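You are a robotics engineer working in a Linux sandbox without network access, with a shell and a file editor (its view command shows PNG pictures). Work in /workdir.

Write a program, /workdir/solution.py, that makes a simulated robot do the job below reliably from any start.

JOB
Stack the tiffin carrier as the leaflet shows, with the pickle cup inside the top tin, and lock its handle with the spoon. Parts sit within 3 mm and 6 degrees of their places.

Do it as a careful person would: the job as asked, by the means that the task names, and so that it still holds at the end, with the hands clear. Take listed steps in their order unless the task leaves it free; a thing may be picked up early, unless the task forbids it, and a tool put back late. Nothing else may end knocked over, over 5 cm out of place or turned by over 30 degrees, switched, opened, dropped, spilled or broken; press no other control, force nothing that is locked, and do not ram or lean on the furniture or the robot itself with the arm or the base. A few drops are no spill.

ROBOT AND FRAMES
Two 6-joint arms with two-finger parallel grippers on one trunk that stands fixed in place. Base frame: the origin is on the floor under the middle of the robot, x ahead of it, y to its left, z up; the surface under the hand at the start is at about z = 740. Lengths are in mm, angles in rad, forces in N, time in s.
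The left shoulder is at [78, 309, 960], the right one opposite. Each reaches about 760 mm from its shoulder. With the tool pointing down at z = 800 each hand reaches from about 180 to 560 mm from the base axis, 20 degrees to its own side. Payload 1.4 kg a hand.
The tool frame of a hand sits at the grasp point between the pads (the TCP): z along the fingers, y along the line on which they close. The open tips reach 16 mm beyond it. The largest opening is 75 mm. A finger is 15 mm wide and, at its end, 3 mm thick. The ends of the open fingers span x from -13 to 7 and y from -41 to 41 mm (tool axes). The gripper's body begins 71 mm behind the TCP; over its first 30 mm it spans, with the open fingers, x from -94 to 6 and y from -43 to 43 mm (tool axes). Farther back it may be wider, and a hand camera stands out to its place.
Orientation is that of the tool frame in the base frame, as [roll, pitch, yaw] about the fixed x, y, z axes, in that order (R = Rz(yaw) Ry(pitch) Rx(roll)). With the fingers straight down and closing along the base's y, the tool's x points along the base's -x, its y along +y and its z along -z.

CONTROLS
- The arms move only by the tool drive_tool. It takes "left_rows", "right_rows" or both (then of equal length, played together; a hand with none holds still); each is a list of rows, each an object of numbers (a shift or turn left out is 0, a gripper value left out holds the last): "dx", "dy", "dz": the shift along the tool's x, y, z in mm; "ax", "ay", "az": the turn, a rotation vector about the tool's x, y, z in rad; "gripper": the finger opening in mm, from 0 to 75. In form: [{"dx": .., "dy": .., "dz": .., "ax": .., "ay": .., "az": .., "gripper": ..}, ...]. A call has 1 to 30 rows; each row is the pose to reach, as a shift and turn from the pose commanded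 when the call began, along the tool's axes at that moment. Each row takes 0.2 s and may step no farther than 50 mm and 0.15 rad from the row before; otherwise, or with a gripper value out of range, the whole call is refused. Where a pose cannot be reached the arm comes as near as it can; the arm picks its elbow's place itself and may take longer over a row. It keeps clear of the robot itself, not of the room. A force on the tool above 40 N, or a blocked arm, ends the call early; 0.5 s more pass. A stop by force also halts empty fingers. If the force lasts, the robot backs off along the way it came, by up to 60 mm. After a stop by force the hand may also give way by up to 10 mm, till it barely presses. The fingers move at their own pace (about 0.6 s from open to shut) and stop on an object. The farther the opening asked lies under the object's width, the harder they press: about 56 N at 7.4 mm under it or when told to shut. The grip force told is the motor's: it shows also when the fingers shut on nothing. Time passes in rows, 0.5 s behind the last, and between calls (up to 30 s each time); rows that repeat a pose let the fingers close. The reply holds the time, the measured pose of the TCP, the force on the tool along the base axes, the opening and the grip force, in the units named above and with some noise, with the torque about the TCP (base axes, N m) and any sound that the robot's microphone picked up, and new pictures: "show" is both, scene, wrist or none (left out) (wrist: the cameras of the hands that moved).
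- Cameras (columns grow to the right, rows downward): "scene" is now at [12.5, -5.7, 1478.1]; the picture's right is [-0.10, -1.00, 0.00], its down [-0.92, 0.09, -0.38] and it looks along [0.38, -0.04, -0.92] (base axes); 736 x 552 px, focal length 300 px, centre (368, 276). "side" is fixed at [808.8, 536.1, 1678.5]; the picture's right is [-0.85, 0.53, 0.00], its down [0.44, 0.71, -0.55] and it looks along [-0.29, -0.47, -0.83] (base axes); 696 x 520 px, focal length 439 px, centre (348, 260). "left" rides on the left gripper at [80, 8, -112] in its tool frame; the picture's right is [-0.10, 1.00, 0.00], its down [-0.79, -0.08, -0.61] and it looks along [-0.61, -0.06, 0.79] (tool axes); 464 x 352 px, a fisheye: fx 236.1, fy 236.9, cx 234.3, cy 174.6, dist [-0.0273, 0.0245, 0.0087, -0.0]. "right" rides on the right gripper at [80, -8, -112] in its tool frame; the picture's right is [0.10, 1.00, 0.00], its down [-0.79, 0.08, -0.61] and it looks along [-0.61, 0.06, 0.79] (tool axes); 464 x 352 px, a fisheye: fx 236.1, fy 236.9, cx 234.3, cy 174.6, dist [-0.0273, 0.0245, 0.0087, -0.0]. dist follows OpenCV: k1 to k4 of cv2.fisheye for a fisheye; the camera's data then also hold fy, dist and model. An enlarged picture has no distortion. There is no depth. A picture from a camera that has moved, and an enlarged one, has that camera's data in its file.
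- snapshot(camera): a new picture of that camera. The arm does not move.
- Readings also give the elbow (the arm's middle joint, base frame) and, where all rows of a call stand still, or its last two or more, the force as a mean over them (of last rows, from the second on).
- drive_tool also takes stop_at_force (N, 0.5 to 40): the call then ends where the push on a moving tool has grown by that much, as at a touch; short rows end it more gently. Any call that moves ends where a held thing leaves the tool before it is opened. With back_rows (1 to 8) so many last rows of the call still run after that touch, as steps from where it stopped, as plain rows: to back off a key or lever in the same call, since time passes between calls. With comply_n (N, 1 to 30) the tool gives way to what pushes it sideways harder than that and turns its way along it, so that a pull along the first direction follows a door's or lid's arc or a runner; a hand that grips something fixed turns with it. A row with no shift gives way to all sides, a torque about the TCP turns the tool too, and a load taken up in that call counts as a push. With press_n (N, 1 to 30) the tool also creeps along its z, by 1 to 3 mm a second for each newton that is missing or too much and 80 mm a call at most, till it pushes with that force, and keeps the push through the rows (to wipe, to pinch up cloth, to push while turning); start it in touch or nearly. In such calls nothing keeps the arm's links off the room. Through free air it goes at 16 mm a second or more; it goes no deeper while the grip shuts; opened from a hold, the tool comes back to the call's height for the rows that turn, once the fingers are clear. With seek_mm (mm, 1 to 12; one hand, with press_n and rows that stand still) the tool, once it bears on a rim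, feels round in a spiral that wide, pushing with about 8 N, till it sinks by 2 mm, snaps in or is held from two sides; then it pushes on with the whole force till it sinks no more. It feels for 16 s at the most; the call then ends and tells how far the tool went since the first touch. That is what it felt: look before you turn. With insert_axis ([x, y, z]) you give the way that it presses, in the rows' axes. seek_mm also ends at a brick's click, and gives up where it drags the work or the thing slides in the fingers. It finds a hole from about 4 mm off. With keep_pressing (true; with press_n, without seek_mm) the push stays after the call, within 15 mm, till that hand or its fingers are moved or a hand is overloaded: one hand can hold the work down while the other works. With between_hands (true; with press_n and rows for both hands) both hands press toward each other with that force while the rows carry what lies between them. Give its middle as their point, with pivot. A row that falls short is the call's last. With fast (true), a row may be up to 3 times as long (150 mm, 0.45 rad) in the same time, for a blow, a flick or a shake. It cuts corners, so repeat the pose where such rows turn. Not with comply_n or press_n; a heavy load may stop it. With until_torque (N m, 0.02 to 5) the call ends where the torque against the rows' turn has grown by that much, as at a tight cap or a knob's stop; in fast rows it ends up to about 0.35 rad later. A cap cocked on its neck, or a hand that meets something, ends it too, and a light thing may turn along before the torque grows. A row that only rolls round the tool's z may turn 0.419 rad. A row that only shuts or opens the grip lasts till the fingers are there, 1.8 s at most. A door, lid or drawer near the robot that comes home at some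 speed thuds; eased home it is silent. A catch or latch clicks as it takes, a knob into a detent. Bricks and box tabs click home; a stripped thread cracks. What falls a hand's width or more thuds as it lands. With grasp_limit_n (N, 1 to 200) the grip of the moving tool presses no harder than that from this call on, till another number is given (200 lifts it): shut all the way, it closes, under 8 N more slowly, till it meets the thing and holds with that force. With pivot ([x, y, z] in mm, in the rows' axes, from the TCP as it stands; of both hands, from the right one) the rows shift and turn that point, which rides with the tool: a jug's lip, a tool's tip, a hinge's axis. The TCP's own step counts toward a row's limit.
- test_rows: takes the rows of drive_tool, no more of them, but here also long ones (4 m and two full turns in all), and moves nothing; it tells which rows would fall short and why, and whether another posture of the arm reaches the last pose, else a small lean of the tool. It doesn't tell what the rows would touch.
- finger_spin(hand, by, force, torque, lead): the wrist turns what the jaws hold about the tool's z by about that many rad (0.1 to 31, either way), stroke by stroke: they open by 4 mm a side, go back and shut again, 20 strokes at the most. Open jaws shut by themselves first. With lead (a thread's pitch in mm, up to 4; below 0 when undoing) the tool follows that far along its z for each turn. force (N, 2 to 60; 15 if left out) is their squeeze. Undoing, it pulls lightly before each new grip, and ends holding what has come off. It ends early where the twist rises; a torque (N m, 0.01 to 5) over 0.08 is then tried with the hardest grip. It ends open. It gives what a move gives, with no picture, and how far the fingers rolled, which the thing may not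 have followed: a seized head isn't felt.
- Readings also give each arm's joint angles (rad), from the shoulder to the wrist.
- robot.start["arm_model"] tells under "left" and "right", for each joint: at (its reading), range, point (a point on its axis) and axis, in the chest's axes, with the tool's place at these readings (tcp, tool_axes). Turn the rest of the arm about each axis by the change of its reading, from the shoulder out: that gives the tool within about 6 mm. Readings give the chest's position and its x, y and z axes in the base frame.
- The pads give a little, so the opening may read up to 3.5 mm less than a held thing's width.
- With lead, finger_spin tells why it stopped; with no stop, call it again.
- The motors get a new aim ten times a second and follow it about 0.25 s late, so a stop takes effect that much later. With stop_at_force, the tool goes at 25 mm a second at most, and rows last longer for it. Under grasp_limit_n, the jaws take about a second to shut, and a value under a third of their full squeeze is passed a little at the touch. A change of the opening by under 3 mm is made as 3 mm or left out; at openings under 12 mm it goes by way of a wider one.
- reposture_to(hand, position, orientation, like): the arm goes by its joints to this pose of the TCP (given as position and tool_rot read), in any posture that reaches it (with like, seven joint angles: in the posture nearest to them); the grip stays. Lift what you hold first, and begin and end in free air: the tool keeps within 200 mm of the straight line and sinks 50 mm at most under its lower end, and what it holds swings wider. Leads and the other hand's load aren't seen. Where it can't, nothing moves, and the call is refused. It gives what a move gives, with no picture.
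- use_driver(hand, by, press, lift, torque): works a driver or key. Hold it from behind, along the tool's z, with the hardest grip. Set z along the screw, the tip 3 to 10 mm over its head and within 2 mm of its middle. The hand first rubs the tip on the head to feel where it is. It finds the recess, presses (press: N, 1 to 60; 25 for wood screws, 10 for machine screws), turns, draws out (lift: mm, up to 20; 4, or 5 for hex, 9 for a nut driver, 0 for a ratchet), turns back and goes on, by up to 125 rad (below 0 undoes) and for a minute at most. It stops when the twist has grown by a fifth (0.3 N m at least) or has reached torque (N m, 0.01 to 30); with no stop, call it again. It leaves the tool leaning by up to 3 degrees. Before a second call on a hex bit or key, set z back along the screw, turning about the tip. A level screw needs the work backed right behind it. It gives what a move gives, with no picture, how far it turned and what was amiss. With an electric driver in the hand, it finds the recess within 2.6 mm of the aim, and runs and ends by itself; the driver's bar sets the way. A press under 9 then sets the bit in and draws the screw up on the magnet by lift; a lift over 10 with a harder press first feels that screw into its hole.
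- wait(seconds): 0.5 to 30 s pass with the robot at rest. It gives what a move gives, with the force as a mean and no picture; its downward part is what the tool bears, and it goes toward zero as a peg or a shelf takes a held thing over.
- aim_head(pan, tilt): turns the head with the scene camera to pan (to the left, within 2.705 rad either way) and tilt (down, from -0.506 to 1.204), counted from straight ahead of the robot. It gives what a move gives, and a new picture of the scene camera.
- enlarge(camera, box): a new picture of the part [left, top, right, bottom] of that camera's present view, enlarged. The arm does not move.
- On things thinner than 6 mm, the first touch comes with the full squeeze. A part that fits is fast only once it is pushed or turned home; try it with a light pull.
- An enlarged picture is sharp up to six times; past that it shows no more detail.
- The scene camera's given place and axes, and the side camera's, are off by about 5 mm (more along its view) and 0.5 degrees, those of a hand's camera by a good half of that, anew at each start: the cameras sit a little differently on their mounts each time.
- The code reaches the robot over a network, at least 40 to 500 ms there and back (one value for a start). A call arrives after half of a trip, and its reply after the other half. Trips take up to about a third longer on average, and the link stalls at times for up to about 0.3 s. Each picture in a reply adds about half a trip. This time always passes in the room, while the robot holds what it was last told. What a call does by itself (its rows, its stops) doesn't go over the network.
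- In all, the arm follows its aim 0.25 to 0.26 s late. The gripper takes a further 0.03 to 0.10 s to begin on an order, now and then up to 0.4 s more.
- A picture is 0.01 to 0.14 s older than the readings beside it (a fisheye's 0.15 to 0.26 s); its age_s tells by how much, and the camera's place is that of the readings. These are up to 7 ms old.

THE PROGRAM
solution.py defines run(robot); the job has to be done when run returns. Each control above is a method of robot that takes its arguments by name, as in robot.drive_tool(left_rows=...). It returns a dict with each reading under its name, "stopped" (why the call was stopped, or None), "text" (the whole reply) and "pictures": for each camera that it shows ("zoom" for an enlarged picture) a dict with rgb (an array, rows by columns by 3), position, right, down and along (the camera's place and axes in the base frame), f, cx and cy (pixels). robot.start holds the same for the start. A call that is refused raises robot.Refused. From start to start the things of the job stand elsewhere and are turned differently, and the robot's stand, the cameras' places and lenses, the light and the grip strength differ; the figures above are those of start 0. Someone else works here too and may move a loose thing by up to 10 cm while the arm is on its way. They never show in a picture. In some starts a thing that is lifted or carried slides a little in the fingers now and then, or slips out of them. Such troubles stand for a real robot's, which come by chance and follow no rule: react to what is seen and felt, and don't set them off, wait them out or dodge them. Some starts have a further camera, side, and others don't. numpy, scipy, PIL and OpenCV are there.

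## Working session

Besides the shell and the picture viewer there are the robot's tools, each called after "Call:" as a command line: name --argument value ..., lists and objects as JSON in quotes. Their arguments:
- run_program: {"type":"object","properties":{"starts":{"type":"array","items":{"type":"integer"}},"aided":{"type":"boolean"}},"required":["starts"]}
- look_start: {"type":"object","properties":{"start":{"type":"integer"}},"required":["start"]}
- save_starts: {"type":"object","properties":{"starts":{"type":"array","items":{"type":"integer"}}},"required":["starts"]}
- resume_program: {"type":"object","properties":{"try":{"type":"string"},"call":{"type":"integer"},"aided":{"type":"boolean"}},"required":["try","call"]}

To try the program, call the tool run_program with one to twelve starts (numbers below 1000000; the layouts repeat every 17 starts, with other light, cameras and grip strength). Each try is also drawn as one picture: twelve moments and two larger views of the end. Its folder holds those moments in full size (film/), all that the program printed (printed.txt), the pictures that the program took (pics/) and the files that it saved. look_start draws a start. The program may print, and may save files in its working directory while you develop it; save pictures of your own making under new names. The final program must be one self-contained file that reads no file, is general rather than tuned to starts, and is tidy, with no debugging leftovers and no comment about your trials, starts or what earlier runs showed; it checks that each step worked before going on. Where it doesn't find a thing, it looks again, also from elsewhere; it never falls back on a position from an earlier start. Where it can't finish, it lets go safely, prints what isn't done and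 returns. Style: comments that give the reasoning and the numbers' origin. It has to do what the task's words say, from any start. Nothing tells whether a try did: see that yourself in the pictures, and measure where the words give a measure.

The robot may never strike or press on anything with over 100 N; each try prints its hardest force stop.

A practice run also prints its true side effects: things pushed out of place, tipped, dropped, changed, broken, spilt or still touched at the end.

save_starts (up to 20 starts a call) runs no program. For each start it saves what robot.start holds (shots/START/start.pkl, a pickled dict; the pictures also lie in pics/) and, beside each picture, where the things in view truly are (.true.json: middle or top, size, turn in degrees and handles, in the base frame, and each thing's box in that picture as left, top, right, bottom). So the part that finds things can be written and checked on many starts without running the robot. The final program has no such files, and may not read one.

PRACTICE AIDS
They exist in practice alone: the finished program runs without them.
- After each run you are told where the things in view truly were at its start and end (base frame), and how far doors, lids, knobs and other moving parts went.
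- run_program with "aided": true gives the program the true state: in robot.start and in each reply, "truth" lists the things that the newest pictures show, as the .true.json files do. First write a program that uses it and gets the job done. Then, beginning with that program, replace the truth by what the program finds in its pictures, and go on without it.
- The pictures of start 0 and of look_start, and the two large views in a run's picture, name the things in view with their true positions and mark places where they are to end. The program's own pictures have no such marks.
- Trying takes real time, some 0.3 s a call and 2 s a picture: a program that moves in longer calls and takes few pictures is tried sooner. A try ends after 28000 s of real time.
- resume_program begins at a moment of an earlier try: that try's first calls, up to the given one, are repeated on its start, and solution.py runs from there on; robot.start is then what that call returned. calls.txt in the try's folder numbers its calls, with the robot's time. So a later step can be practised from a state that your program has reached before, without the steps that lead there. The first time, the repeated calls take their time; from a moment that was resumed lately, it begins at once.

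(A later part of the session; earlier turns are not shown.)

```bash
cd /workdir && cat src/40_arm.py src/50_bench.py
```

```text
# ------------------------------------------------------------------- robot


class Setback(Exception):
    """A step didn't go as planned; the job looks again and tries anew."""


class Load:
    """A part in a hand: its kind, its grasp, its pose in tool axes, and how to get rid of it."""

    def __init__(self, kind, grasp, origin, reading):
        self.kind, self.grasp = kind, grasp
        self.in_hand = inv(grasp.tool)
        self.origin = origin  # where it was taken; None once it had better stay where it is
        self.origin_reading = reading
        self.way_out = None  # a tool pose to back out to, where it can't simply be lifted


class Arm:
    """One arm: turns poses into rows, and lands where it should in spite of joint friction.

    A pose has three forms: the aim that is commanded, the reading of the motors, and where
    the tool truly is by the last picture.
    """

    # Friction makes each joint trail its aim by about this dead band, and move in small
    # jumps. Aims that swing through the band and die away centre the joints, to about 0.5 mm
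    # at the tool. The elbow swings against the shoulder, so the tool itself barely stirs.
    DEAD_BAND = np.array([3.5, 9, 7, 4, 4, 4]) / 1000
    SWINGS = np.outer([2.6, -2.2, 1.85, -1.55, 1.3, -1.1, 0.9, -0.75, 0],
                      DEAD_BAND * [1, 1, -1, 1, 1, 1])
    STIFFNESS = np.array([80, 80, 80, 10, 10, 10]) * 1000.0  # N mm per rad, from force and give

    def __init__(self, rig, hand):
        self.rig, self.hand, self.load = rig, hand, None
        self.aim, self.aim_is_sure = self.reading, True
        self.sag = np.zeros(6)  # aim less reading, by joint, with the friction centred
        self.shift, self.skew = np.zeros(3), np.zeros(3)  # true pose less reading
        self.mount = inv(self.reading) @ camera_place(rig.lenses[hand])

    @property
    def reading(self):
        reply = self.rig.reply
        return pose(reply[self.hand + "_position"],
                    Rotation.from_euler("xyz", reply[self.hand + "_tool_rot"]).as_matrix())

    @property
    def tool(self):
        return pose(self.reading[:3, 3] + self.shift, rot(self.skew) @ self.reading[:3, :3])

    @property
    def opening(self):
        return self.rig.reply[self.hand + "_opening"]

    @property
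    def force(self):
        return np.array(self.rig.reply[self.hand + "_wrist_force"])

    def seen_at(self, tool):
        """Takes this as the true pose, if the readings can be that far off; tells if so."""
        shift, skew = offset(self.reading, tool)
        credible = norm(shift[:2]) < 45 and abs(shift[2]) < 33 and norm(skew) < 14 * DEG
        if credible:
            self.shift, self.skew = shift, skew
        return credible

    def reading_for(self, tool, share=1.0):
        return pose(tool[:3, 3] - share * self.shift, rot(-share * self.skew) @ tool[:3, :3])

    def bodies(self, fingers_only=False):
        bodies = [apply(self.tool, body) for body in gripper_bodies(self.opening, fingers_only)]
        return bodies if fingers_only else bodies + link_bodies(self.hand, self.reading)

    def rows_for(self, aims):
        return [dict(zip(("dx", "dy", "dz", "ax", "ay", "az"),
                         np.r_[step[:3, 3], rotvec(step[:3, :3])].tolist()))
                for step in inv(self.aim) @ aims]

    def play(self, aims, opening=None, **options):
        """Runs through aims, a row each; returns why it ended early, or None."""
        for first in range(0, len(aims), 30):
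            batch = np.array(aims[first:first + 30])
            rows = self.rows_for(batch)
            if opening is not None:
                rows[0]["gripper"] = float(opening)
            reply = self.rig.robot.drive_tool(**{self.hand + "_rows": rows}, **options)
            start, self.aim, self.rig.reply = self.aim, batch[-1], reply
            if reply["stopped"] or "out of reach" in reply["text"]:
                self.aim, self.aim_is_sure = self.reading, False
                # A stop resets the aim; where the robot shuns itself, it stays where it got to.
                short = re.search(r"row (\d+): the arm would meet.*?short by ([\d.]+)", reply["text"])
                if short and not reply["stopped"]:
                    before, row = [start, *batch][int(short[1]) - 1:][:2]
                    length = max(norm(offset(before, row)[0]), float(short[2]), 0.1)
                    self.aim = between(row, before, float(short[2]) / length)
                return reply["stopped"] or "out of reach"
        return None

    def meets_body(self, tool):
        """Whether the robot would stop short of this pose to keep clear of itself."""
        rows = self.rows_for(self.aims_at(joints_for(self.hand, self.reading_for(tool))))
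        return "robot's body" in self.rig.robot.test_rows(**{self.hand + "_rows": rows})["text"]

    def aims_at(self, joints):
        return tools_at(self.hand, np.clip(joints + self.sag, JOINT_LOW, JOINT_HIGH))

    def follow(self, readings, stride, **options):
        """Moves so that the readings follow a chain; returns why it ended early, or None."""
        joints = joints_for(self.hand, np.array([self.reading, *readings]))
        # Each joint is led by its dead band, or the tool would swerve as they set off in turn.
        rates = np.diff(joints, axis=0) * len(readings)
        aims = self.aims_at(joints[1:] + 0.9 * self.DEAD_BAND * np.clip(rates / 0.004, -1, 1))
        rows = paced(np.array([self.aim, *aims]), stride)
        return self.play(rows + rows[-1:], **options)  # the last row lets it arrive

    def insist(self, stopped):
        if stopped:
            raise Setback(f"the {self.hand} arm was stopped: {stopped}")

    def glide(self, tool, stride=10, slack=np.inf, loose=Z):
        """A straight move of the true tool, then settling till it reads within slack."""
        goal = self.reading_for(tool)
        if apart(self.reading, goal) > 3 or slack == np.inf:
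            self.insist(self.follow([between(self.reading, goal, share)
                                     for share in np.linspace(0.08, 1, 12)], stride))
        joints = joints_for(self.hand, goal)
        for _ in range(3):
            if apart(self.reading, goal, loose) < slack:
                break
            self.insist(self.play(self.aims_at(joints + self.SWINGS)))
            # The limit keeps the aim from creeping on and on where the tool bears on something.
            self.sag = np.clip(self.sag + 0.5 * (joints - joints_for(self.hand, self.reading)),
                               -0.022, 0.022)

    def press_down(self, force):
        """Bears down with this force, and lets up again.

        Each joint's aim is set ahead by as much as the force bends it, so nothing pushes sideways.
        """
        joints = joints_for(self.hand, self.reading)
        heights = tools_at(self.hand, joints + 1e-4 * np.eye(7, 6))[:, 2, 3]
        give = (heights[6] - heights[:6]) / 1e-4 / self.STIFFNESS
        eased, asked = self.aim, 0.0

        def ramp(to):
            levels = np.linspace(asked, to, int(abs(to - asked) / 2.5) + 2)[1:]
            return tools_at(self.hand,
                            joints_for(self.hand, eased) + np.outer([*levels, to, to, to], give))

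        for _ in range(4):
            missing = force - self.force[2]
            if missing < 1.5 or asked > 1.3 * force or self.play(ramp(asked + 0.8 * missing)):
                break
            asked += 0.8 * missing
        self.insist(self.play(paced(np.array([self.aim, eased]), 6) + [eased] * 2))

    def rise_to(self, height):
        """Goes straight up. After a stop the aim is uncertain, so it is set anew in free air."""
        self.glide(shifted(self.tool, Z * max(height - self.tool[2, 3], 0)))
        if not self.aim_is_sure:
            aim, reply = self.aims_at(joints_for(self.hand, self.reading))[0], self.rig.reply
            self.rig.reply = self.rig.robot.reposture_to(
                hand=self.hand, position=aim[:3, 3].tolist(),
                orientation=Rotation.from_matrix(aim[:3, :3]).as_euler("xyz").tolist(),
                like=reply[self.hand + "_joint angles"])
            self.aim, self.aim_is_sure = aim, True

    def travel(self, tool, solids, opening=None):
        """A long move round the obstacles. The error seen at its start fades on the way."""
        if opening and abs(opening - self.opening) > 3:
            self.grip(opening)  # the robot keeps clear of itself by the opening it sets out with
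        width, load = self.opening, self.load
        balls = laden_balls(width, load.kind, load.in_hand) if load else gripper_balls(width)
        chain = route(self.hand, self.tool, tool, balls, solids)
        if chain is None:
            raise Setback(f"no free way for the {self.hand} arm")
        along = effort(chain)
        shares = np.clip(1 - along / max(along[-1], 400), 0, 1)
        readings = [self.reading_for(*pair) for pair in zip(chain, shares)]
        self.shift, self.skew = self.shift * shares[-1], self.skew * shares[-1]
        self.sag *= 0.5  # much of it belongs to the posture that is left behind
        self.insist(self.follow(readings, 25 if load else 40))

    def grip(self, opening, **options):
        self.play([self.aim] * 3, opening, **options)

    def measure_mount(self):
        """Finds where the hand's camera sits, by the open fingertips; tells if it did."""
        view = self.rig.enlarged(self.hand, apply(self.tool, corners((0, 0, -10), (5, 55, 26))), 6)
        fit = locate("fingers", self.tool, view, 14, spreads(10, 10, 0.2, 0.2), turn=0)
        if fit.share > 0.6:
            self.mount = inv(fit.place) @ view.place
        return fit.share > 0.9


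class Rig:
    """The robot: its arms, its last readings, and enlarged views from its cameras."""

    def __init__(self, robot):
        self.robot, self.reply = robot, robot.start
        self.lenses = {name: robot.snapshot(camera=name)["pictures"][name]
                       for name in ("scene", *ARM_FOOT)}
        self.arms = {hand: Arm(self, hand) for hand in ARM_FOOT}
        self.head = camera_place(self.lenses["scene"])

    def overview(self):
        return View(self.robot.snapshot(camera="scene")["pictures"]["scene"], self.head)

    def camera(self, name):
        return self.head if name == "scene" else self.arms[name].tool @ self.arms[name].mount

    def enlarged(self, name, points, margin):
        """A view that holds the points with margin mm round them."""
        lens = self.lenses[name]
        local = apply(inv(self.camera(name)), points)
        local = (local[:, None] + margin * np.array([X, -X, Y, -Y])).reshape(-1, 3)
        if name == "scene":
            offsets = local[:, :2] / local[:, 2:]
        else:  # the fisheye's radius grows with the angle, to within a percent
            offsets = unit(local[:, :2]) * np.arctan2(norm(local[:, :2]), local[:, 2])[:, None]
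        pixels = offsets * lens["f"] + [lens["cx"], lens["cy"]]
        size = np.array(lens["rgb"].shape[1::-1])
        # Undone, the fisheye's outermost columns would swamp the rest of the picture.
        border = np.array([0 if name == "scene" else 30, 0])
        low = np.clip(pixels.min(axis=0), border, size - border - 40)
        high = np.clip(pixels.max(axis=0), low + 40, size - border)
        reply = self.robot.enlarge(camera=name, box=np.r_[low, high].tolist())
        return View(reply["pictures"]["zoom"], self.camera(name))


# ------------------------------------------------------------------- bench
# The leaflet's steps, each with the height of the seated part's foot over the table.

LAYERS = [("tin", 5.0), ("lid", 35.3), ("tin", 51.4), ("lid", 81.7), ("tin", 97.8),
          ("cup", 102.5), ("lid", 128.1), ("handle", 148.1)]
# The spoon lies on the windows' sills; the leaflet shows its shank centred on the stack.
SPOON_SEAT = pose((20, 0, SILL + SHANK_RADIUS))
PLATE = corners((35, 0, 850), (128, 445, 0))  # hides the table's near edge from the head


def hanging(pitch):
    """From its seat, the spoon with its bowl sunk till the first window's top holds it."""
    corner = np.array([POST_X - 1.5, 0, SILL + WINDOW]) - SPOON_SEAT[:3, 3]
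    return pose(corner, rot(pitch * Y)) @ pose((-corner[0], 0, -SHANK_RADIUS))


class Part:
    def __init__(self, kind, place):
        self.kind, self.place = kind, place

    @property
    def body(self):
        return apply(self.place, part_body(self.kind))

    def distance(self, place):
        return norm(self.place[:2, 3] - place[:2, 3])


class Bench:
    """What is known of the table: where the parts are, and what the arms must keep off."""

    def __init__(self, rig):
        self.rig = rig
        self.frame, self.loose = None, []
        self.layers = []  # the seated parts, in the frame's axes
        self.plan = Plan(rig.overview())
        self.table = self.plan.table_bounds()
        if self.table is None:
            raise Setback("the table isn't in view")
        # Walls may stand just beyond the table's edges.
        _, far, right, left = self.table
        self.fixtures = ROBOT + [block(far + 30, 2000, -2000, 2000, 0, 2000),
                                 block(-500, 2000, -2000, right - 40, 0, 2000),
                                 block(-500, 2000, left + 40, 2000, 0, 2000)]
        self.rest = []  # the spoon's rest, taken to be under the spoon where that is first seen

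    @property
    def stack(self):
        return [Part(part.kind, self.frame.place @ part.place) for part in self.layers]

    def solids(self, without=None):
        """Obstacles: everything but one part."""
        parts = [part for part in [self.frame, *self.stack, *self.loose]
                 if part not in (None, without)]
        rest = [] if without and without.kind == "spoon" else self.rest
        return self.fixtures + rest + [solid for part in parts
                                       for solid in part_solids(part.kind, part.place)]

    def stack_body(self, layers):
        """In the frame's axes, what so many layers hide of it; its posts stand outside them."""
        tops = [z + HEIGHT[kind] for kind, z in LAYERS[:layers] if kind in ("tin", "lid")]
        return [drum(RADIUS["tin"] + 0.5, 8, max(tops))] if tops else []

    def hiders(self, part):
        """In the part's axes, the bodies of the stack that may stand in front of it."""
        if part is self.frame:
            return self.stack_body(len(self.layers))
        if part.kind != "spoon" or part.place[2, 3] < TABLE + 100:
            return []
        bodies = [corners((x, 0, 165), (2, 7.5, 12)) for x in (-POST_X, POST_X)]
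        bodies += [corners((0, 0, 190), (10, 33, 5)), corners((0, -28, 172), (10, 5, 19))]  # arch
        return [apply(inv(part.place) @ self.frame.place, body) for body in bodies]

    def tin_round(self, part):
        """The stacked tin in which this lid or cup has its foot, or None."""
        return next((tin for tin in self.stack if tin.kind == "tin" and part.kind in ROUND
                     and tin.distance(part.place) < 40
                     and 0 < part.place[2, 3] - tin.place[2, 3] < HEIGHT["tin"]), None)

    def model(self, part):
        """In a tin, a part shows other edges than against the table."""
        return part.kind + " in tin" * bool(self.tin_round(part))

    def examine(self, kind, guess, span=22, spread=STANDING, turn=None, riders=(), camera="scene"):
        """A close look at what may be a part."""
        view = self.rig.enlarged(camera, Part(kind, guess).body, span + 14)
        turn = turn or (90 * DEG if kind in ("tin", "frame") else 8 * DEG)
        if kind == "spoon" and guess[2, 3] < TABLE + 30:  # is there wood under it?
            beside = corners((-5, 0, -8), (25, 11, 0))
            _, g, b = np.median(sample(view.rgb, view.project(apply(guess, beside))), axis=0)
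            if g < 1.25 * b:
                guess = standing(kind, guess, view.eye, lying=OFF_REST)
        fit = locate(self.model(Part(kind, guess)), guess, view, span, spread, turn, riders,
                     [PLATE] if camera == "scene" else [])
        if kind in ("tin", "lid"):  # their rims are alike, so the colour inside has to agree
            inside = view.project(apply(fit.place, ring(35, HEIGHT[kind], 0)[:, :3]))
            if (np.median(sample(view.layers, inside)[:, TEAL]) > 8) != (kind == "lid"):
                return Fit(guess)
        return fit

    def first_survey(self):
        """Finds the parts and tall things, and corrects the head camera's pose by them.

        The frame's posts show its tilt, and the parts' feet its height.
        """
        self.find_frame(UNLEVELLED)
        self.find_loose(UNLEVELLED)
        eye = self.rig.head[:3, 3]
        fix = pose(eye, turn_onto(self.frame.place[:3, 2], Z)) @ pose(-eye)
        feet = [(fix @ part.place)[2, 3] for part in [self.frame, *self.loose]
                if part.kind in ("frame", "tin", "lid")]
        fix = shifted(fix, Z * (TABLE - np.median(feet)))
        self.rig.head = self.plan.view.place = fix @ self.rig.head
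        for part in [self.frame, *self.loose]:
            part.place = standing(part.kind, fix @ part.place, self.rig.head[:3, 3])
        for near, _, right, left in self.plan.tall_things(self.table):
            self.fixtures.append(block(near, 2000, right, left, TABLE, TABLE + 280))

    def find_loose(self, spread=STANDING):
        """Looks over the table; a part that lies where it was known to isn't examined anew."""
        self.plan = Plan(self.rig.overview())
        known, self.loose = self.loose, []
        wanted = [kind for kind, _ in LAYERS[len(self.layers):]] + ["spoon"]
        guesses = {kind: self.plan.candidates(kind, wanted.count(kind) + 3)
                   for kind in ("lid", "tin", "handle", "cup", "spoon") if kind in wanted}
        self.loose = [part for part in known
                      if any(part.distance(guess) < 9 for guess in guesses.get(part.kind, ()))]
        for kind in guesses:
            for guess in guesses[kind]:
                if (len(self.parts_of(kind)) < wanted.count(kind)
                        and not self.behind_stack(guess)
                        and all(part.distance(guess) > 30 for part in self.loose)):
                    fit = self.examine(kind, guess, spread=spread)
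                    if convincing(kind, fit):
                        self.loose.append(Part(kind, fit.place))
        self.note_rest()

    def find_under(self, hand, kind):
        """Looks for a part on the table under a hand's camera."""
        x, y, _ = eye = self.rig.camera(hand)[:3, 3]
        plan = Plan(self.rig.enlarged(hand, corners((x + 70, y, TABLE), (110, 330, 0)), 0))
        for guess in plan.candidates(kind, 3):
            fit = self.examine(kind, guess, spread=FREE, camera=hand)
            if convincing(kind, fit) and self.frame.distance(fit.place) > 60:
                self.loose.append(Part(kind, standing(kind, fit.place, eye)))
                break
        self.note_rest()

    def behind_stack(self, place):
        view = self.plan.view
        bodies = self.stack_body(len(self.layers)) + [drum(RADIUS["frame"], 0, 8)]
        return view.covered(view.project(place[None, :3, 3]),
                            [apply(self.frame.place, body) for body in bodies])[0]

    def note_rest(self):
        for spoon in self.parts_of("spoon"):
            self.rest = self.rest or [Solid(spoon.place, (-5, 0, -9), (50, 20, 12))]

    def parts_of(self, kind):
        return [part for part in self.loose if part.kind == kind]

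    def forget(self, part):
        self.loose = [other for other in self.loose if other is not part]

    def find_frame(self, spread=UPRIGHT):
        """Finds the frame; of its two like poses, that whose y points away from the head."""
        riders = self.stack_body(len(self.layers) + 1) if self.frame else []
        best = self.frame and self.examine("frame", self.frame.place, 20, spread, 30 * DEG, riders)
        if not best or best.share < 0.62:
            # It is new to us or has been moved: whatever tops it shows where to look.
            self.plan = Plan(self.rig.overview())
            tops = [("frame", 0.0)] + [layer for layer in LAYERS[:len(self.layers) + 1]
                                       if layer[0] in ("tin", "lid")]
            for kind, lift in tops[-2:] if self.frame else tops[:1]:
                for guess in self.plan.candidates(kind, 5, lift):
                    if not best or best.share < 0.8:
                        fit = self.examine("frame", shifted(guess, -Z * lift), 22, spread,
                                           riders=riders)
                        best = fit if not best or fit.seen > best.seen else best
        if not best or not best.good:
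            raise Setback("the frame isn't in view")
        place = matched("frame", best.place, self.facing_head(best.place[:3, 3]))
        self.frame = self.frame or Part("frame", place)
        self.frame.place = place

    def facing_head(self, spot):
        x, y, _ = spot - self.rig.head[:3, 3]
        return level(spot, np.arctan2(y, x) - np.pi / 2)

    def seat(self):
        """Where the next layer belongs. A tin has some play, and its lid and cup go by it."""
        kind, z = LAYERS[len(self.layers)]
        tins = [part.place[:3, 3] * [1, 1, 0] for part in self.layers if part.kind == "tin"]
        play = tins[-1] * {"lid": 1, "cup": 0.5}.get(kind, 0) if tins else 0 * Z
        return self.frame.place @ pose(play + Z * z)

    def next_layer(self):
        """The next layer's part if it is on the stack, well seated or not; else None."""
        kind, seat = LAYERS[len(self.layers)][0], self.seat()
        span, spread = (32, spreads(50, 1, 1, 1)) if kind == "cup" else (15, FREE)
        for lift in (0,) if kind == "cup" else (0, 22):
            fit = self.examine(kind, shifted(seat, Z * lift), span, spread, 20 * DEG)
            if (fit.share > 0.6 and self.frame.distance(fit.place) < span
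                    and fit.place[2, 3] > seat[2, 3] - 8):
                return Part(kind, matched(kind, fit.place, seat))
        return None

    def accept(self, part):
        """Counts the next layer's part as stacked if it is well within 3 mm and 6 degrees."""
        seat = self.seat()
        shift, turn = offset(seat, part.place)
        # Distance is what the camera judges worst, so the place is taken at the seat's height.
        place = standing(part.kind, part.place, self.rig.head[:3, 3], seat[2, 3])
        # Only the cup is free to stand off centre; what is down and level is held by its seat.
        seated = (norm(offset(seat, place)[0]) < (1.8 if part.kind == "cup" else 3.8)
                  and shift[2] < (3.2 if part.kind == "handle" else 2.5)
                  and norm(turn[:2]) < (3 if part.kind == "handle" else 1.6) * DEG)
        if seated:
            self.layers.append(Part(part.kind, inv(self.frame.place) @ place))
        return seated

    def cup_has_slid(self):
        """If the cup is on top, looks whether it is still in place; if not, it is next again."""
        if not self.layers or self.layers[-1].kind != "cup":
            return False
        self.layers.pop()
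        cup = self.next_layer()
        return not (cup and self.accept(cup))

    def spoon_seat(self):
        return self.frame.place @ SPOON_SEAT

    def spoon_in_posts(self):
        """The spoon if it is in a post's window, home or not; else None."""
        seat, best = self.spoon_seat(), Fit(None)
        # Through one window only, it hangs over the handle's end, and may tip the handle too.
        lies = [(seat @ pose(short * X), spreads(50, 0.3, 0.3, 5, roll=8)) for short in (3, 27)]
        lies += [(seat @ hanging(pitch * DEG) @ pose(short * X), spreads(50, 2, 3, 5, roll=8))
                 for pitch in (17, 26) for short in (45, 68)]
        view = self.rig.enlarged("scene", np.vstack([Part("spoon", g).body for g, _ in lies]), 15)
        # It comes to rest on one of its shank's twelve flats, most often with the bowl upward.
        for rolls in ((-15, 0, 15), (-45, 45), (-75, 75)):
            for (guess, spread), roll in itertools.product(lies, rolls):
                bodies = [apply(guess, body) for body in self.hiders(Part("spoon", guess))]
                guess = guess @ pose(0 * X, rot(roll * DEG * X))
                fit = locate("spoon", guess, view, 18, spread, 10 * DEG, bodies=bodies)
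                guess = guess @ pose((inv(guess) @ fit.place)[0, 3] * X)  # slid through the window
                fit = refine(fit.place, [("spoon", view, bodies)], spread, (1.6, 1.0, 0.8), guess)
                best = fit if fit.seen > best.seen and fit.place[2, 2] > 0 else best
            if best.share > 0.8:
                break
        return Part("spoon", best.place) if convincing("spoon", best) else None

    def free_spots(self, part, keep_off):
        """Places of bare table with room for the part, 190 mm or more from keep_off."""
        room = norm(part_body(part.kind)[:, :2]).max() + 22
        free = self.plan.free_radius()
        return [np.array([x, y, TABLE])
                for i, x in list(enumerate(Plan.XS))[::8] for j, y in list(enumerate(Plan.YS))[::8]
                if 250 < x < 620 and abs(y) < 640 and norm(keep_off[:2, 3] - (x, y)) > 190
                and (free[i, j] > room or part.distance(pose((x, y, 0))) < 17)]


def convincing(kind, fit):
    return fit.share > (0.55 if kind == "spoon" else 0.68) and fit.seen > 0.45


def standing(kind, place, eye, floor=TABLE, lying=None):
    """The pose slid along the line of sight till the part stands level on a floor."""
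    if lying is None:
        lying = np.eye(4) if kind != "spoon" else ON_REST if place[2, 3] > TABLE + 10 else OFF_REST
    rim = Z * HEIGHT[kind] * (kind in RADIUS)
    middle = apply(place, rim[None])[0]
    middle += (middle - eye) * (floor + lying[2, 3] - place[2, 3]) / (middle - eye)[2]
    return level((*middle[:2], floor), yaw_of(place)) @ lying


def matched(kind, place, other):
    """Of the poses that look alike by the part's symmetry, the one turned most like other."""
    turn = wrap(yaw_of(other) - yaw_of(place))
    return spun(place, turn if kind in ROUND else np.round(turn / np.pi) * np.pi)
```

```bash
cd /workdir && sed -n 1,330p src/60_job.py
```

```text
# --------------------------------------------------------------------- job

# Ways to a goal are lists of stops: a shift from it, in its axes laid level, and the mm allowed.
ON_TO_TABLE = [(48 * Z, np.inf), (14 * Z, 2.5)]

# Held by its shank, the spoon goes in till the fingers near the handle, 49 mm short of home.
# Its tip comes over the handle's end 102 mm before that, and to the first post 91 mm before.
THREADED = pose((49, 0, 1.2), ON_REST[:3, :3])  # from its seat, in the middle of the window
THREADING = [(149 * X + 6 * Z, np.inf), (110 * X + 2 * Z, 1.0), (95 * X, 0.7), (84 * X, 1.3),
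             (65 * X, 1.8), (33 * X, 2.5), (0 * X, 2.5)]
# In the frame's axes, where the left hand looks on meanwhile: so that it hides nothing from the
# head, and sees the shank against the table, from 50 degrees further round.
WITNESS = pose((-62, 43, 318), tool_axes(-20 * DEG, 36 * DEG, 40 * DEG))
CUP_SQUEEZE = 20  # N; the thin cup would give under the full grip


def way_down(kind, z):
    """The way to a seat at height z in the frame."""
    clear = POST_TOP - z  # how high the part must be held to pass over the posts
    if kind == "lid":
        # It passes the posts by under 2 mm, so it comes in between them from the far side,
        # where its round edge finds the gap. Its plug is 18 mm deep, and tight for the last 8.
        return [(62 * Y + 48 * Z, np.inf), (26 * Y + 26 * Z, 2.0), (23 * Z, 1.0), (12 * Z, 2.5)]
    if kind == "tin":  # its foot passes the posts' tips, then its lugs, 29 mm up, take them
        stops = [(clear + 28, np.inf), (clear + 6, 0.9), (clear - 18, 1.5),
                 *[(h, 2.0) for h in np.arange(clear - 55, 25, -50)], (9, 1.5)]
    elif kind == "cup":  # no seat centres it, so it is steered till it stands
        stops = [(clear + 12, np.inf), (50, 2.0), (22, 1.5), (5, 1.2), (-1.5, 0.7)]
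    else:
        stops = [(clear + 28, np.inf), (clear + 5, 0.8), (clear - 8, 1.8), (6, 1.8)]
    return [(height * Z, slack) for height, slack in stops]


def in_base_axes(stops, goal):
    return [(rot(Z * yaw_of(goal)) @ shift, slack) for shift, slack in stops]


class Move:
    """One way to bring a part to a goal, and what it costs; its stops are in the base axes."""

    def __init__(self, cost=np.inf, part=None, hand=None, grasp=None, goal=None):
        self.cost, self.part, self.hand, self.grasp, self.goal = cost, part, hand, grasp, goal
        self.stops, self.stacking = ON_TO_TABLE, False

    @property
    def lift(self):
        """How far the part is first raised; one that sits badly goes back to its first stop."""
        if self.stacking and self.part.distance(self.goal) < 40:
            return Z * (self.stops[0][0][2] + self.goal[2, 3] - self.part.place[2, 3])
        return Z * (48 if self.part.kind == "frame" else 30)  # the heavy frame sags

    def has_route(self, solids):
        tool = self.grasp.tool
        return route(self.hand, shifted(self.part.place @ tool, self.lift),
                     shifted(self.goal @ tool, self.stops[0][0]),
                     laden_balls(self.grasp.width, self.part.kind, inv(tool)), solids) is not None


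def cheapest(moves):
    return min(moves, key=lambda move: move.cost, default=Move())


class Job:
    def __init__(self, robot):
        self.rig = Rig(robot)
        self.arms = self.rig.arms
        self.bench = Bench(self.rig)
        self.site = None
        self.repeats = 0  # of the last touch on this part: pressing a lid, levelling the spoon
        self.tried = []  # the grasps used on this layer; a retry rather takes another

    # Planning

    def arrivals(self, kind, goal, solids, stops):
        """For each hand and family of grasps: (cost, grasp) for setting a part down at goal."""
        entry = np.array([shift for shift, _ in stops])
        watched = shifted(goal, entry[1])
        # The share of its edges that the gripper may well hide from the head camera.
        bearable = {"lid": 0.55, "cup": 1.0}.get(kind, 0.4)

        def further_cost(hand, grasp):
            tool = watched @ grasp.tool
            bodies = [apply(tool, body) for body in gripper_bodies(grasp.width)]
            drawn = Drawn(kind, watched, self.bench.plan.view, bodies + link_bodies(hand, tool))
            hidden = (1 - len(drawn.pixels) / drawn.total) / bearable
            return grasp.cost + hidden**4 if hidden < 1.25 else np.inf

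        return {(hand, family): found for hand in self.arms for family, found
                in best_by_family(hand, kind, goal, solids, entry, further_cost).items()}

    def direct_moves(self, part, goal, arrivals, solids):
        """The moves to goal in a single grasp, best first."""
        moves = []
        for hand in self.arms:
            for family, (cost, grasp) in best_by_family(hand, part.kind, part.place, solids).items():
                if (hand, family) in arrivals:
                    more, twin = arrivals[hand, family]
                    more += 1.5 * self.tried.count((part.kind, hand, family))
                    moves.append(Move(cost + more, part, hand, grasp,
                                      goal @ twin.tool @ inv(grasp.tool)))
        return sorted(moves, key=lambda move: move.cost)

    def move_aside(self, part, site, onward):
        """The best move to a free spot; onward(place) is the cost of going on from there."""
        bench = self.bench
        solids = bench.solids(part)
        hands = [hand for hand in self.arms if best_by_family(hand, part.kind, part.place, solids)]

        def awkwardness(spot):  # an arm is most at ease about 330 mm ahead of its foot
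            return min((norm(spot - ARM_FOOT[hand] * [1, 0.8, 0] - [330, 0, TABLE])
                        for hand in hands), default=0)

        spots, best = [], Move()
        for spot in sorted(bench.free_spots(part, site), key=awkwardness):
            if len(spots) >= 8 or best.cost < 4 + 2 * len(spots):
                break
            if all(norm(spot - other) > 60 for other in spots):
                spots.append(spot)
                for yaw in [0] if part.kind in ROUND else np.arange(-180, 0, 30) * DEG:
                    goal = level(spot, yaw) @ (OFF_REST if part.kind == "spoon" else np.eye(4))
                    arrivals = self.arrivals(part.kind, goal, solids, ON_TO_TABLE)
                    move = cheapest(self.direct_moves(part, goal, arrivals, solids))
                    if move.cost < best.cost:
                        move.cost += onward(goal)
                    if move.cost < best.cost and move.has_route(solids):
                        best = move
        return best

    def move_toward(self, part, goal, stops):
        """The move to goal, or to a spot where the part can be taken anew if that is easier."""
        solids, stacking = self.bench.solids(part), stops is not ON_TO_TABLE
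        stops = in_base_axes(stops, goal)
        arrivals = self.arrivals(part.kind, goal, solids, stops)
        direct = Move()
        for move in self.direct_moves(part, goal, arrivals, solids)[:12]:
            move.stops, move.stacking = stops, stacking
            if move.has_route(solids):
                direct = move
                break
        if direct.cost < 10:
            return direct
        detour = self.move_aside(part, goal, lambda place: 3 + cheapest(self.direct_moves(
            Part(part.kind, place), goal, arrivals, solids)).cost)
        return cheapest([direct, detour])

    def blockers(self, site):
        """Loose parts so near the site that the frame, or later the hand, would lack room."""
        room = {"tin": 150, "lid": 140, "cup": 125, "handle": 165, "spoon": 0}
        return [part for part in self.bench.loose if part.distance(site) < room[part.kind]]

    def choose_site(self):
        """Where to stack: in reach of both hands, with the posts square to the head's sight.

        The camera judges depth worst, and that way the posts' tapered tips forgive the most.
        """
        bench = self.bench
        spoons = bench.parts_of("spoon")
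        fixed = bench.fixtures + [solid for spoon in spoons
                                  for solid in part_solids("spoon", spoon.place)]

        def cost(site):
            x, y, _ = foot = site[:3, 3]
            low = min(solid.distance(foot + Z * 15) for solid in fixed)
            high = min(solid.distance(foot + Z * 200) for solid in bench.fixtures)
            reach = np.hypot(x - 60, abs(y) + 300)  # of the farther arm
            return ((max(reach - 410, 0) / 22) ** 2 + (max(350 - x, 0) / 20) ** 2
                    + (max(110 - low, 0) / 27) ** 4 + (max(200 - high, 0) / 15) ** 2
                    + 2.5 * len(self.blockers(site)))

        def spoon_cost(site, spoon):
            """Of fetching it from between the robot's plate and the stack, with room to spare."""
            site = shifted(site, -12 * X)
            solids = [plate_moved(10)] + [solid for kind, z in [("frame", 0), *LAYERS]
                                          for solid in part_solids(kind, shifted(site, Z * z))]
            goal = site @ SPOON_SEAT @ THREADED
            arrivals = self.arrivals("spoon", goal, solids, in_base_axes(THREADING, goal))
            return min(cheapest(self.direct_moves(spoon, goal, arrivals, solids)).cost, 40)

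        best, least = None, np.inf
        for site in sorted((bench.facing_head(np.array([x, y, TABLE]))
                            for x in range(320, 500, 10) for y in range(-140, 141, 10)), key=cost):
            if cost(site) < least - 2:  # no way with the spoon costs less than that
                total = cost(site) + sum(spoon_cost(site, spoon) for spoon in spoons)
                if total < least:
                    best, least = site, total
        return best

    # Looking

    def edge_on(self, arm, part):
        """Whether a strong lean has brought the hand's camera down to the plane of the rim."""
        sight = self.rig.camera(arm.hand)[:3, 3] - apply(part.place, Z[None] * HEIGHT["tin"])[0]
        return part.kind == "tin" and unit(sight) @ part.place[:3, 2] < np.sin(8 * DEG)

    def sight_part(self, arm, part, span):
        """Learns from the hand's camera where the tool truly is against a standing part."""
        if self.edge_on(arm, part):
            return
        hiding = arm.bodies(fingers_only=True)
        if arm.load:
            hiding.append(Part(arm.load.kind, arm.tool @ arm.load.in_hand).body)
        view = self.rig.enlarged(arm.hand, part.body, span / 2 + 4)
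        # From between its posts, the frame shows its turn less well than at the first look.
        spread, turn = ((spreads(10, 6, 0.5, 0.5), 0) if part.kind == "frame" and span < 20
                        else (FREE, 8 * DEG))
        fit = locate(self.bench.model(part), part.place, view, span, spread, turn,
                     self.bench.hiders(part), hiding)
        if not (fit.good and arm.seen_at(part.place @ inv(fit.place) @ arm.tool)):
            raise Setback(f"the {part.kind} isn't where it was")

    def sight_load(self, arm):
        """Learns from the hand's camera how the load sits in the fingers."""
        load = arm.load
        if arm.opening < load.grasp.width / 2:
            raise Setback(f"the {load.kind} has slipped out")
        part = Part(load.kind, arm.tool @ load.in_hand)
        # The cup's rim shows well only against the table, so it is taken to sit as it was gripped.
        if part.kind != "cup" and not self.edge_on(arm, part):
            view = self.rig.enlarged(arm.hand, part.body, 10)
            fit = locate(part.kind, part.place, view, 14, turn=14 * DEG,
                         bodies=arm.bodies(fingers_only=True))
            if fit.good and (fit.share > 0.7 or apart(fit.place, part.place) < 8):
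                load.in_hand = inv(arm.tool) @ fit.place

    def watch(self, arm, arrived, stacking):
        """Learns where the load truly is, and the frame if stacking.

        On arrival the tool may be some centimetres off; after that it strays but little.
        """
        load, bench = arm.load, self.bench
        span, spread = (32, spreads(20, 6, 4, 5)) if arrived else (10, spreads(10, 2.5, 1.5, 3))
        # The head camera judges the height and tilt of small parts poorly. Past the cup and the
        # handle, the hand's own camera sees the stack; the spoon has the other hand as a witness.
        by_hand = stacking and load.kind in ("cup", "handle")
        witnessed = stacking and load.kind == "spoon"
        if arrived or by_hand:
            self.sight_load(arm)
        if by_hand:
            self.sight_part(arm, bench.stack[-1], span)
            if load.kind == "cup":
                return
            spread = spreads(10, 0.8, 0.4, 5)
        part = Part(load.kind, arm.tool @ load.in_hand)
        points = np.vstack([part.body, bench.frame.body]) if stacking else part.body
        view = self.rig.enlarged("scene", points, span)
        riders = [apply(inv(part.place), body) for body in arm.bodies()]
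        # With a post behind the hand, a search for the frame's turn would go astray.
        fit = locate(bench.model(part), part.place, view, span, spread,
                     0 if part.kind == "frame" else 9 * DEG, riders + bench.hiders(part))
        if witnessed and fit.good:
            fit = self.witness(fit.place, view, riders, arrived)
        if not (fit.good and arm.seen_at(fit.place @ inv(load.in_hand))):
            if arrived:
                raise Setback(f"the {load.kind} isn't seen in the hand")
            self.watch(arm, True, stacking)  # it may have slid in the fingers
        elif stacking:
            hands = [body for each in self.arms.values() for body in each.bodies()]
            fit = locate("frame", bench.frame.place, view, 8, spreads(4, 0.01, 0.001, 0.6), 0,
                         bench.hiders(bench.frame), hands + [Part(load.kind, fit.place).body])
            if fit.share > 0.6 and fit.seen > 0.15:
                bench.frame.place = fit.place
            elif arrived and fit.share < 0.4:
                raise Setback("the frame isn't where it was")

    def post_witness(self):
        """Brings the left hand's camera to the stack, and learns its pose from the handle."""
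        arm, bench = self.arms["left"], self.bench
        arm.travel(bench.frame.place @ WITNESS, bench.solids(), 75)
        self.sight_part(arm, bench.stack[-1], 40)
        arm.glide(bench.frame.place @ WITNESS)
        self.sight_part(arm, bench.stack[-1], 12)

    def witness(self, place, head_view, riders, unsure):
        """The spoon's pose by the head's view and the left hand's together."""
        spoon = Part("spoon", place)
        bodies = [apply(place, body) for body in riders + self.bench.hiders(spoon)]
        view = self.rig.enlarged("left", spoon.body, 25 if unsure else 12)
        fingers = self.arms["left"].bodies(fingers_only=True)
        sights = [("spoon", head_view, bodies), ("spoon shank", view, bodies + fingers)]
        return triangulate(place, sights, 16 if unsure else 6,
                           spreads(20, 10, 5, 5, roll=6 if unsure else 0.05))

    # Handling

    def park(self, arm):
        """Takes the arm out of the head camera's sight, but not beyond the table's edge."""
        side = np.sign(ARM_FOOT[arm.hand][1])
        edge = abs(self.bench.table[3 if side > 0 else 2])
        swing = side * np.arcsin(np.clip((edge - 335) / 304, 0.2, 0.9))
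        tool = pose(ARM_FOOT[arm.hand] + rot(Z * swing) @ (200, 0, 30), tool_axes(swing, 0))
        if apart(arm.tool, tool) > 25:
            arm.travel(tool, self.bench.solids())

    def close_on(self, move, squeeze=200):
        """Comes down on the part by the hand's camera, and grips it."""
        arm, part, grasp = self.arms[move.hand], move.part, move.grasp
        self.tried.append((part.kind, move.hand, grasp.family))
        first, over, around = part.place @ grasp.tool @ grasp.way_in
        arm.travel(first, self.bench.solids(), grasp.opening)
        self.bench.forget(part)  # whatever happens now, it will have to be looked for anew
        landmark = part.kind == "cup" and self.bench.tin_round(part) or part
        self.sight_part(arm, landmark, 36)
        if arm.meets_body(shifted(around, -3 * X)):
            # The robot keeps off its plate by the readings, so plan round where they put it.
            gap = clearance(arm.hand, around[None], gripper_balls(grasp.opening), [plate_moved(0)])
            self.bench.fixtures.append(plate_moved(min(gap[0], 20)))
            raise Setback("the robot's plate is in the way")
        for stop, slack in ((over, 2.0), (around, 1.2)):
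            for _ in range(5):
                arm.glide(stop, slack=slack, loose=0 * Z)
                self.sight_part(arm, landmark, 10)
                if apart(arm.tool, stop) < 1.3 * slack:
                    break
            if apart(arm.tool, stop) > 3 * slack:
                raise Setback(f"the fingers don't get round the {part.kind}")
        arm.grip(0, grasp_limit_n=squeeze)
        if not grasp.width / 2 < arm.opening < grasp.width + 4:
            arm.grip(grasp.opening)
            raise Setback(f"the fingers missed the {part.kind}")
        arm.load = Load(part.kind, grasp, part.place, arm.reading_for(around))
        # What the tool was off its mark stays, save along the line on which the fingers close.
        arm.load.in_hand = shifted(arm.load.in_hand, (inv(arm.tool) @ around)[:3, 3] * [1, 0, 1])
        return arm

    def guide(self, arm, goal, stops, stacking):
        """Brings the load through its stops, looking and correcting at each.

        Returns the goal, which goes with the frame if that is nudged on the way.
```

```bash
cd /workdir && sed -n 331,650p src/60_job.py
```

```text
        """
        load, frame = arm.load, self.bench.frame
        stood = frame.place
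        # What counts is the end that goes in first, across the way that it goes.
        spoon = load.kind == "spoon"
        lead, way = pose(-100 * X * spoon), goal[:3, 0] if spoon else Z
        for index, (shift, slack) in enumerate(stops):
            stop = inv(stood) @ shifted(goal, shift)
            for _ in range(6):
                arm.glide(frame.place @ stop @ inv(load.in_hand), 7, slack * (1 - 0.35 * spoon), way)
                self.watch(arm, False, stacking)
                miss = apart(arm.tool @ load.in_hand @ lead, frame.place @ stop @ lead, way)
                # Once it is lined up, a wide miss means that it is caught, and mustn't be forced.
                caught = index > 0 and miss > 5.5 or frame.distance(stood) > 9
                if miss < 1.3 * slack or caught:
                    break
            if miss > 3 * slack or caught:
                raise Setback(f"the {load.kind} doesn't line up with its place")
        return frame.place @ inv(stood) @ goal

    def carry(self, move):
        """Takes the part to its goal and lets it go there."""
        kind, stacking = move.part.kind, move.stacking
        arm = self.close_on(move, CUP_SQUEEZE if kind == "cup" else 200)
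        arm.glide(shifted(arm.tool, move.lift))
        self.sight_load(arm)
        outside = shifted(move.goal, move.stops[0][0]) @ inv(arm.load.in_hand)
        arm.travel(outside, self.bench.solids(move.part))
        if kind == "spoon" and stacking:
            self.thread(arm, move, outside)
            return
        self.watch(arm, True, stacking)
        goal = self.guide(arm, move.goal, move.stops[1:], stacking)
        if move.stops[-1][0][2] > 0:  # the soft arm aims a little too low, so that it surely stands
            arm.glide(shifted(goal, -2.5 * Z) @ inv(arm.load.in_hand), stride=4)
        if stacking and kind == "lid":
            self.press_lid(arm)
        self.let_go(arm, outside)
        if not stacking:
            move.part.place = move.goal
            if kind != "frame":
                self.bench.loose.append(move.part)

    def thread(self, arm, move, outside):
        """Puts the spoon through the first window, and tips it till it all but hangs there."""
        self.post_witness()
        self.watch(arm, True, False)
        # By the head alone, the tip may be some millimetres nearer to the handle than it seems.
        before = move.stops[1][0] + 6 * move.goal[:3, 0]
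        arm.glide(shifted(move.goal, before) @ inv(arm.load.in_hand))
        arm.load.way_out = outside
        self.watch(arm, True, True)
        self.guide(arm, move.goal, move.stops[1:], True)
        window = self.bench.frame.place @ pose((POST_X, 0, SILL + WINDOW / 2))
        arm.load.origin = None
        arm.glide(window @ pose(0 * Z, rot(12 * DEG * Y)) @ inv(window) @ arm.tool, 7)
        self.let_go(arm)

    def centre_cup(self, cup):
        """Shifts the cup to the middle of its tin, just off the floor."""
        goal, solids = matched("cup", self.bench.seat(), cup.place), self.bench.solids()

        def further_cost(hand, grasp):
            return grasp.cost + strain(hand, (goal @ grasp.tool @ grasp.way_in)[None],
                                       gripper_balls(grasp.opening), solids)[0]

        move = cheapest(
            Move(cost + 1.5 * self.tried.count(("cup", hand, family)), cup, hand, grasp, goal)
            for hand in self.arms for family, (cost, grasp)
            in best_by_family(hand, "cup", cup.place, solids, None, further_cost).items())
        if move.part is None:
            raise Setback("the fingers have no room round the cup")
        arm = self.close_on(move, CUP_SQUEEZE)
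        arm.glide(shifted(arm.tool, 6 * Z))
        self.guide(arm, goal, way_down("cup", 0)[-2:], True)
        self.let_go(arm, shifted(arm.tool, 80 * Z))

    def press_lid(self, arm):
        """A lid takes up to 25 N; the joints' friction may add to that, so a retry is harder."""
        self.repeats += 1
        arm.load.origin = None  # pulling it out now would lift the tin with it
        arm.press_down(27 if self.repeats == 1 else 35)

    def let_go(self, arm, away=None):
        grasp, arm.load = arm.load.grasp, None
        arm.grip(grasp.opening)
        arm.glide(shifted(arm.tool @ grasp.way_in[1], 8 * Z), 15)
        if away is not None and away[2, 3] > arm.tool[2, 3]:
            arm.glide(away, 20)

    # The steps

    def prepare(self):
        for arm in self.arms.values():
            sure = arm.measure_mount()
            self.park(arm)
            if not sure:
                arm.measure_mount()
        self.bench.first_survey()
        self.search("spoon")  # it bears on the site
        self.site = self.choose_site()

    def set_out_frame(self):
        """One move toward having the frame stand on the site; tells if it already does."""
        site, frame = self.site, self.bench.frame
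        shift, turn = offset(site, frame.place)
        if norm(shift) < 20 and norm(turn) < 12 * DEG:
            return True
        moves = [self.move_aside(part, site, lambda place: 0) for part in self.blockers(site)]
        move = cheapest(moves or [self.move_toward(frame, site, ON_TO_TABLE)])
        if move.part is None:
            raise Setback("no way to move the frame into reach")
        self.carry(move)
        return False

    def search(self, kind):
        """The loose parts of a kind. The hands look for any that the head can't see."""
        bench = self.bench
        bench.find_loose()
        for hand, y in (("right", -40), ("left", 190), ("right", -300), ("left", 450)):
            if not bench.parts_of(kind):
                arm = self.arms[hand]
                arm.travel(pose((255, y, 985), tool_axes(0, -10 * DEG)), bench.solids(), 75)
                # The readings leave the camera some degrees off; a known part tells by how much.
                known = [part for part in bench.loose + (bench.stack[-1:] or [bench.frame])
                         if part.kind != "cup"]
                for part in sorted(known, key=lambda part: part.distance(arm.tool))[:3]:
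                    with contextlib.suppress(Setback):
                        self.sight_part(arm, part, 36)
                        break
                bench.find_under(hand, kind)
                self.park(arm)
        return bench.parts_of(kind)

    def add_layer(self, tried):
        """One move toward having the next layer seated; tells if it already is."""
        bench = self.bench
        kind, z = LAYERS[len(bench.layers)]
        top = bench.next_layer() if tried else None
        if top and bench.accept(top):
            self.repeats, self.tried = 0, []
            return True
        if top and kind == "cup":
            self.centre_cup(top)
            return False
        if tried and not top and bench.cup_has_slid():
            return False
        parts = [top] if top else self.search(kind)
        if not top and not bench.layers and not self.set_out_frame():
            return False
        seat, stops = bench.seat(), way_down(kind, z)
        move = cheapest(self.move_toward(part, seat, stops) for part in parts)
        if move.part is None:
            raise Setback(f"no {kind} is in view and in reach")
        if top and kind == "lid" and top.place[2, 3] < seat[2, 3] + 11 and tilt_of(top.place) < 5 * DEG:
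            arm = self.close_on(move)  # it is in the tin, but not home
            self.press_lid(arm)
            self.let_go(arm, shifted(arm.tool, seat[:3, :3] @ stops[0][0]))
        else:
            self.carry(move)
        return False

    def lock(self, tried):
        """One move toward having the spoon through both posts; tells if it already is."""
        bench = self.bench
        spoon, seat = tried and bench.spoon_in_posts(), bench.spoon_seat()
        if not spoon:
            move = cheapest(self.move_toward(spoon, seat @ THREADED, THREADING)
                            for spoon in self.search("spoon"))
            if move.part is None:
                raise Setback("the spoon isn't in view and in reach")
            self.carry(move)
            return False
        lie = inv(seat) @ spoon.place
        move = cheapest(Move(cost, spoon, "right", grasp, seat) for cost, grasp in best_by_family(
            "right", "bowl", spoon.place, bench.solids(), None, own_cost).values())
        # The windows leave it 1.3 mm of play to each side, which counts toward the 3 mm allowed.
        if abs(lie[0, 3]) < 1.6 and abs(lie[1, 3]) < 2.2 and norm(lie[1:3, 0]) < 2.5 * DEG:
            if abs(roll_of(lie)) < 5.5 * DEG:
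                return True
            self.repeats += 1
            if self.repeats > 4 or move.part is None:
                print("The handle is locked, but the spoon's bowl isn't level.")
                return True
        if move.part:
            self.slide_home(move)
        elif lie[0, 3] > 25:
            self.roll_spoon(spoon)
        else:
            raise Setback("the spoon's bowl isn't in reach")
        return False

    def roll_spoon(self, spoon):
        """Takes the hanging spoon by its neck, and rolls it toward where its bowl can be pinched."""
        wrong = roll_of(spoon.place) - roll_of(THREADED)
        turn = np.clip(-wrong, -35 * DEG, 35 * DEG)
        grasp = Grasp("spoon", "neck", 42 * X, 9, np.pi, 20 * DEG, 0, wrong + turn / 2, (4.5, 22))
        move = Move(0, spoon, "right", grasp, spoon.place @ pose(0 * X, rot(turn * X)))
        arm = self.close_on(move)
        arm.load.origin = None
        arm.glide(move.goal @ inv(arm.load.in_hand))
        self.let_go(arm)

    def slide_home(self, move):
        """Steers the spoon into the second post, pinching its bowl so lightly that it pivots."""
        arm, seat = self.close_on(move, 8), self.bench.spoon_seat
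        arm.load.origin = None
        post, righted = POST_X - SPOON_SEAT[0, 3], rot(3 * DEG * X)

        def lying():
            return inv(seat()) @ arm.tool @ arm.load.in_hand

        # Laid level, it no longer tips the handle, and shows to the left hand under the arch.
        arm.glide(seat() @ pose(lying()[0, 3] * X, righted) @ inv(arm.load.in_hand), 7)
        self.post_witness()
        self.watch(arm, True, True)
        # It rides on the first sill like a lever. Once it lies level, that sill's height is
        # known; then its tip is aimed at the second window, which it meets 23 mm short of home.
        sill, home = 0.0, -1.3  # the opening fingers draw it back by that much
        for stops in ([(47, 2.2)], [(29, 0.8), (16, 1.6), (home, 1.6)]):
            goal = (seat() @ pose((post, 0, sill), rot(Y * (1 - sill) / (2 * POST_X)))
                    @ pose(-post * X, righted))
            self.guide(arm, goal, [(short * goal[:3, 0], slack) for short, slack in stops
                                   if short < lying()[0, 3] + 9], True)
            here = lying()
            sill = np.clip(here[2, 3] + here[2, 0] * (post - here[0, 3]), -1.5, 1.5)
        for _ in range(3):
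            short = lying()[0, 3] - home
            if abs(short) < 0.7:
                break
            arm.glide(shifted(arm.tool, -short * seat()[:3, 0]), slack=0.5, loose=0 * Z)
            self.watch(arm, False, True)
        # With its bowl level it stands on an edge of its shank, and would roll over to a flat.
        # So it is left leaning on the window's side, which the bowl meets 2.1 mm off the middle.
        across = apply(lying(), BOWL * X[None])[0, 1]
        arm.glide(shifted(arm.tool, -(3.5 + across) * seat()[:3, 1]), 2)
        self.let_go(arm)

    def recover(self):
        """Sets down whatever is held where it came from, and frees the hands."""
        arms = sorted(self.arms.values(), key=lambda arm: bool(arm.load))
        for arm in arms:
            load = arm.load
            if load and (load.origin is None or arm.opening < load.grasp.width / 2):
                arm.load = None
                arm.grip(load.grasp.opening)
            elif load and load.way_out is not None:
                arm.glide(load.way_out)
            safe = TABLE + POST_TOP + (55 if arm.load else 25)
            if arm.tool[2, 3] < safe or not arm.aim_is_sure:
                near = bool(self.bench.frame) and self.bench.frame.distance(arm.tool) < 130
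                arm.rise_to(max(safe * near, arm.tool[2, 3] + (15 if near else 45)))
            if arm.load:
                self.park(arms[0])
                tool = load.origin @ inv(load.in_hand)
                frame = self.bench.frame if load.kind == "frame" else None
                arm.travel(shifted(tool, Z * 45), self.bench.solids(frame))
                arm.shift, arm.skew = offset(load.origin_reading, load.origin @ load.grasp.tool)
                arm.glide(shifted(tool, Z * (30 if frame else 12)), slack=1.0)
                arm.follow([arm.reading_for(shifted(tool, -Z * 2))], 5, stop_at_force=15)
                self.let_go(arm)
                arm.rise_to(arm.tool[2, 3] + 30)

    def achieve(self, step):
        """Repeats a step, with a new look before each move, till it finds itself done."""
        setbacks, upset = 0, False
        for tries in range(16):
            try:
                if upset:
                    self.recover()
                    upset = False
                if tries:
                    for arm in self.arms.values():
                        self.park(arm)
                    self.bench.find_frame()
                if step(tries > 0):
                    return
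            except (Setback, self.rig.robot.Refused) as setback:
                setbacks, upset = setbacks + 1, True
                if setbacks == 7:
                    raise
                print("Trying again:", setback)
        raise Setback("too many tries")

    def finish(self):
        while len(self.bench.layers) < len(LAYERS):
            self.achieve(self.add_layer)
        self.achieve(self.lock)

    def give_up(self):
        """Frees and parks the hands. What can't be put back is lowered till it stands."""
        troubles = (Setback, self.rig.robot.Refused)
        with contextlib.suppress(*troubles):
            self.recover()
        for arm in self.arms.values():
            with contextlib.suppress(*troubles):
                if arm.load:
                    down = shifted(arm.reading, Z * (TABLE - arm.tool[2, 3]))
                    arm.follow([between(arm.reading, down, share)
                                for share in np.linspace(0.1, 1, 10)], 5, stop_at_force=12)
                    self.let_go(arm)
                self.park(arm)


def run(robot):
    job = None
    try:
        job = Job(robot)
        job.prepare()
        job.finish()
    except (Setback, robot.Refused) as setback:
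        if job:
            job.give_up()
        left = [kind for kind, _ in LAYERS[len(job.bench.layers) if job else 0:]] + ["spoon"]
        print(f"Not done, as {setback}. Still to go on: {', '.join(left)}.")
```

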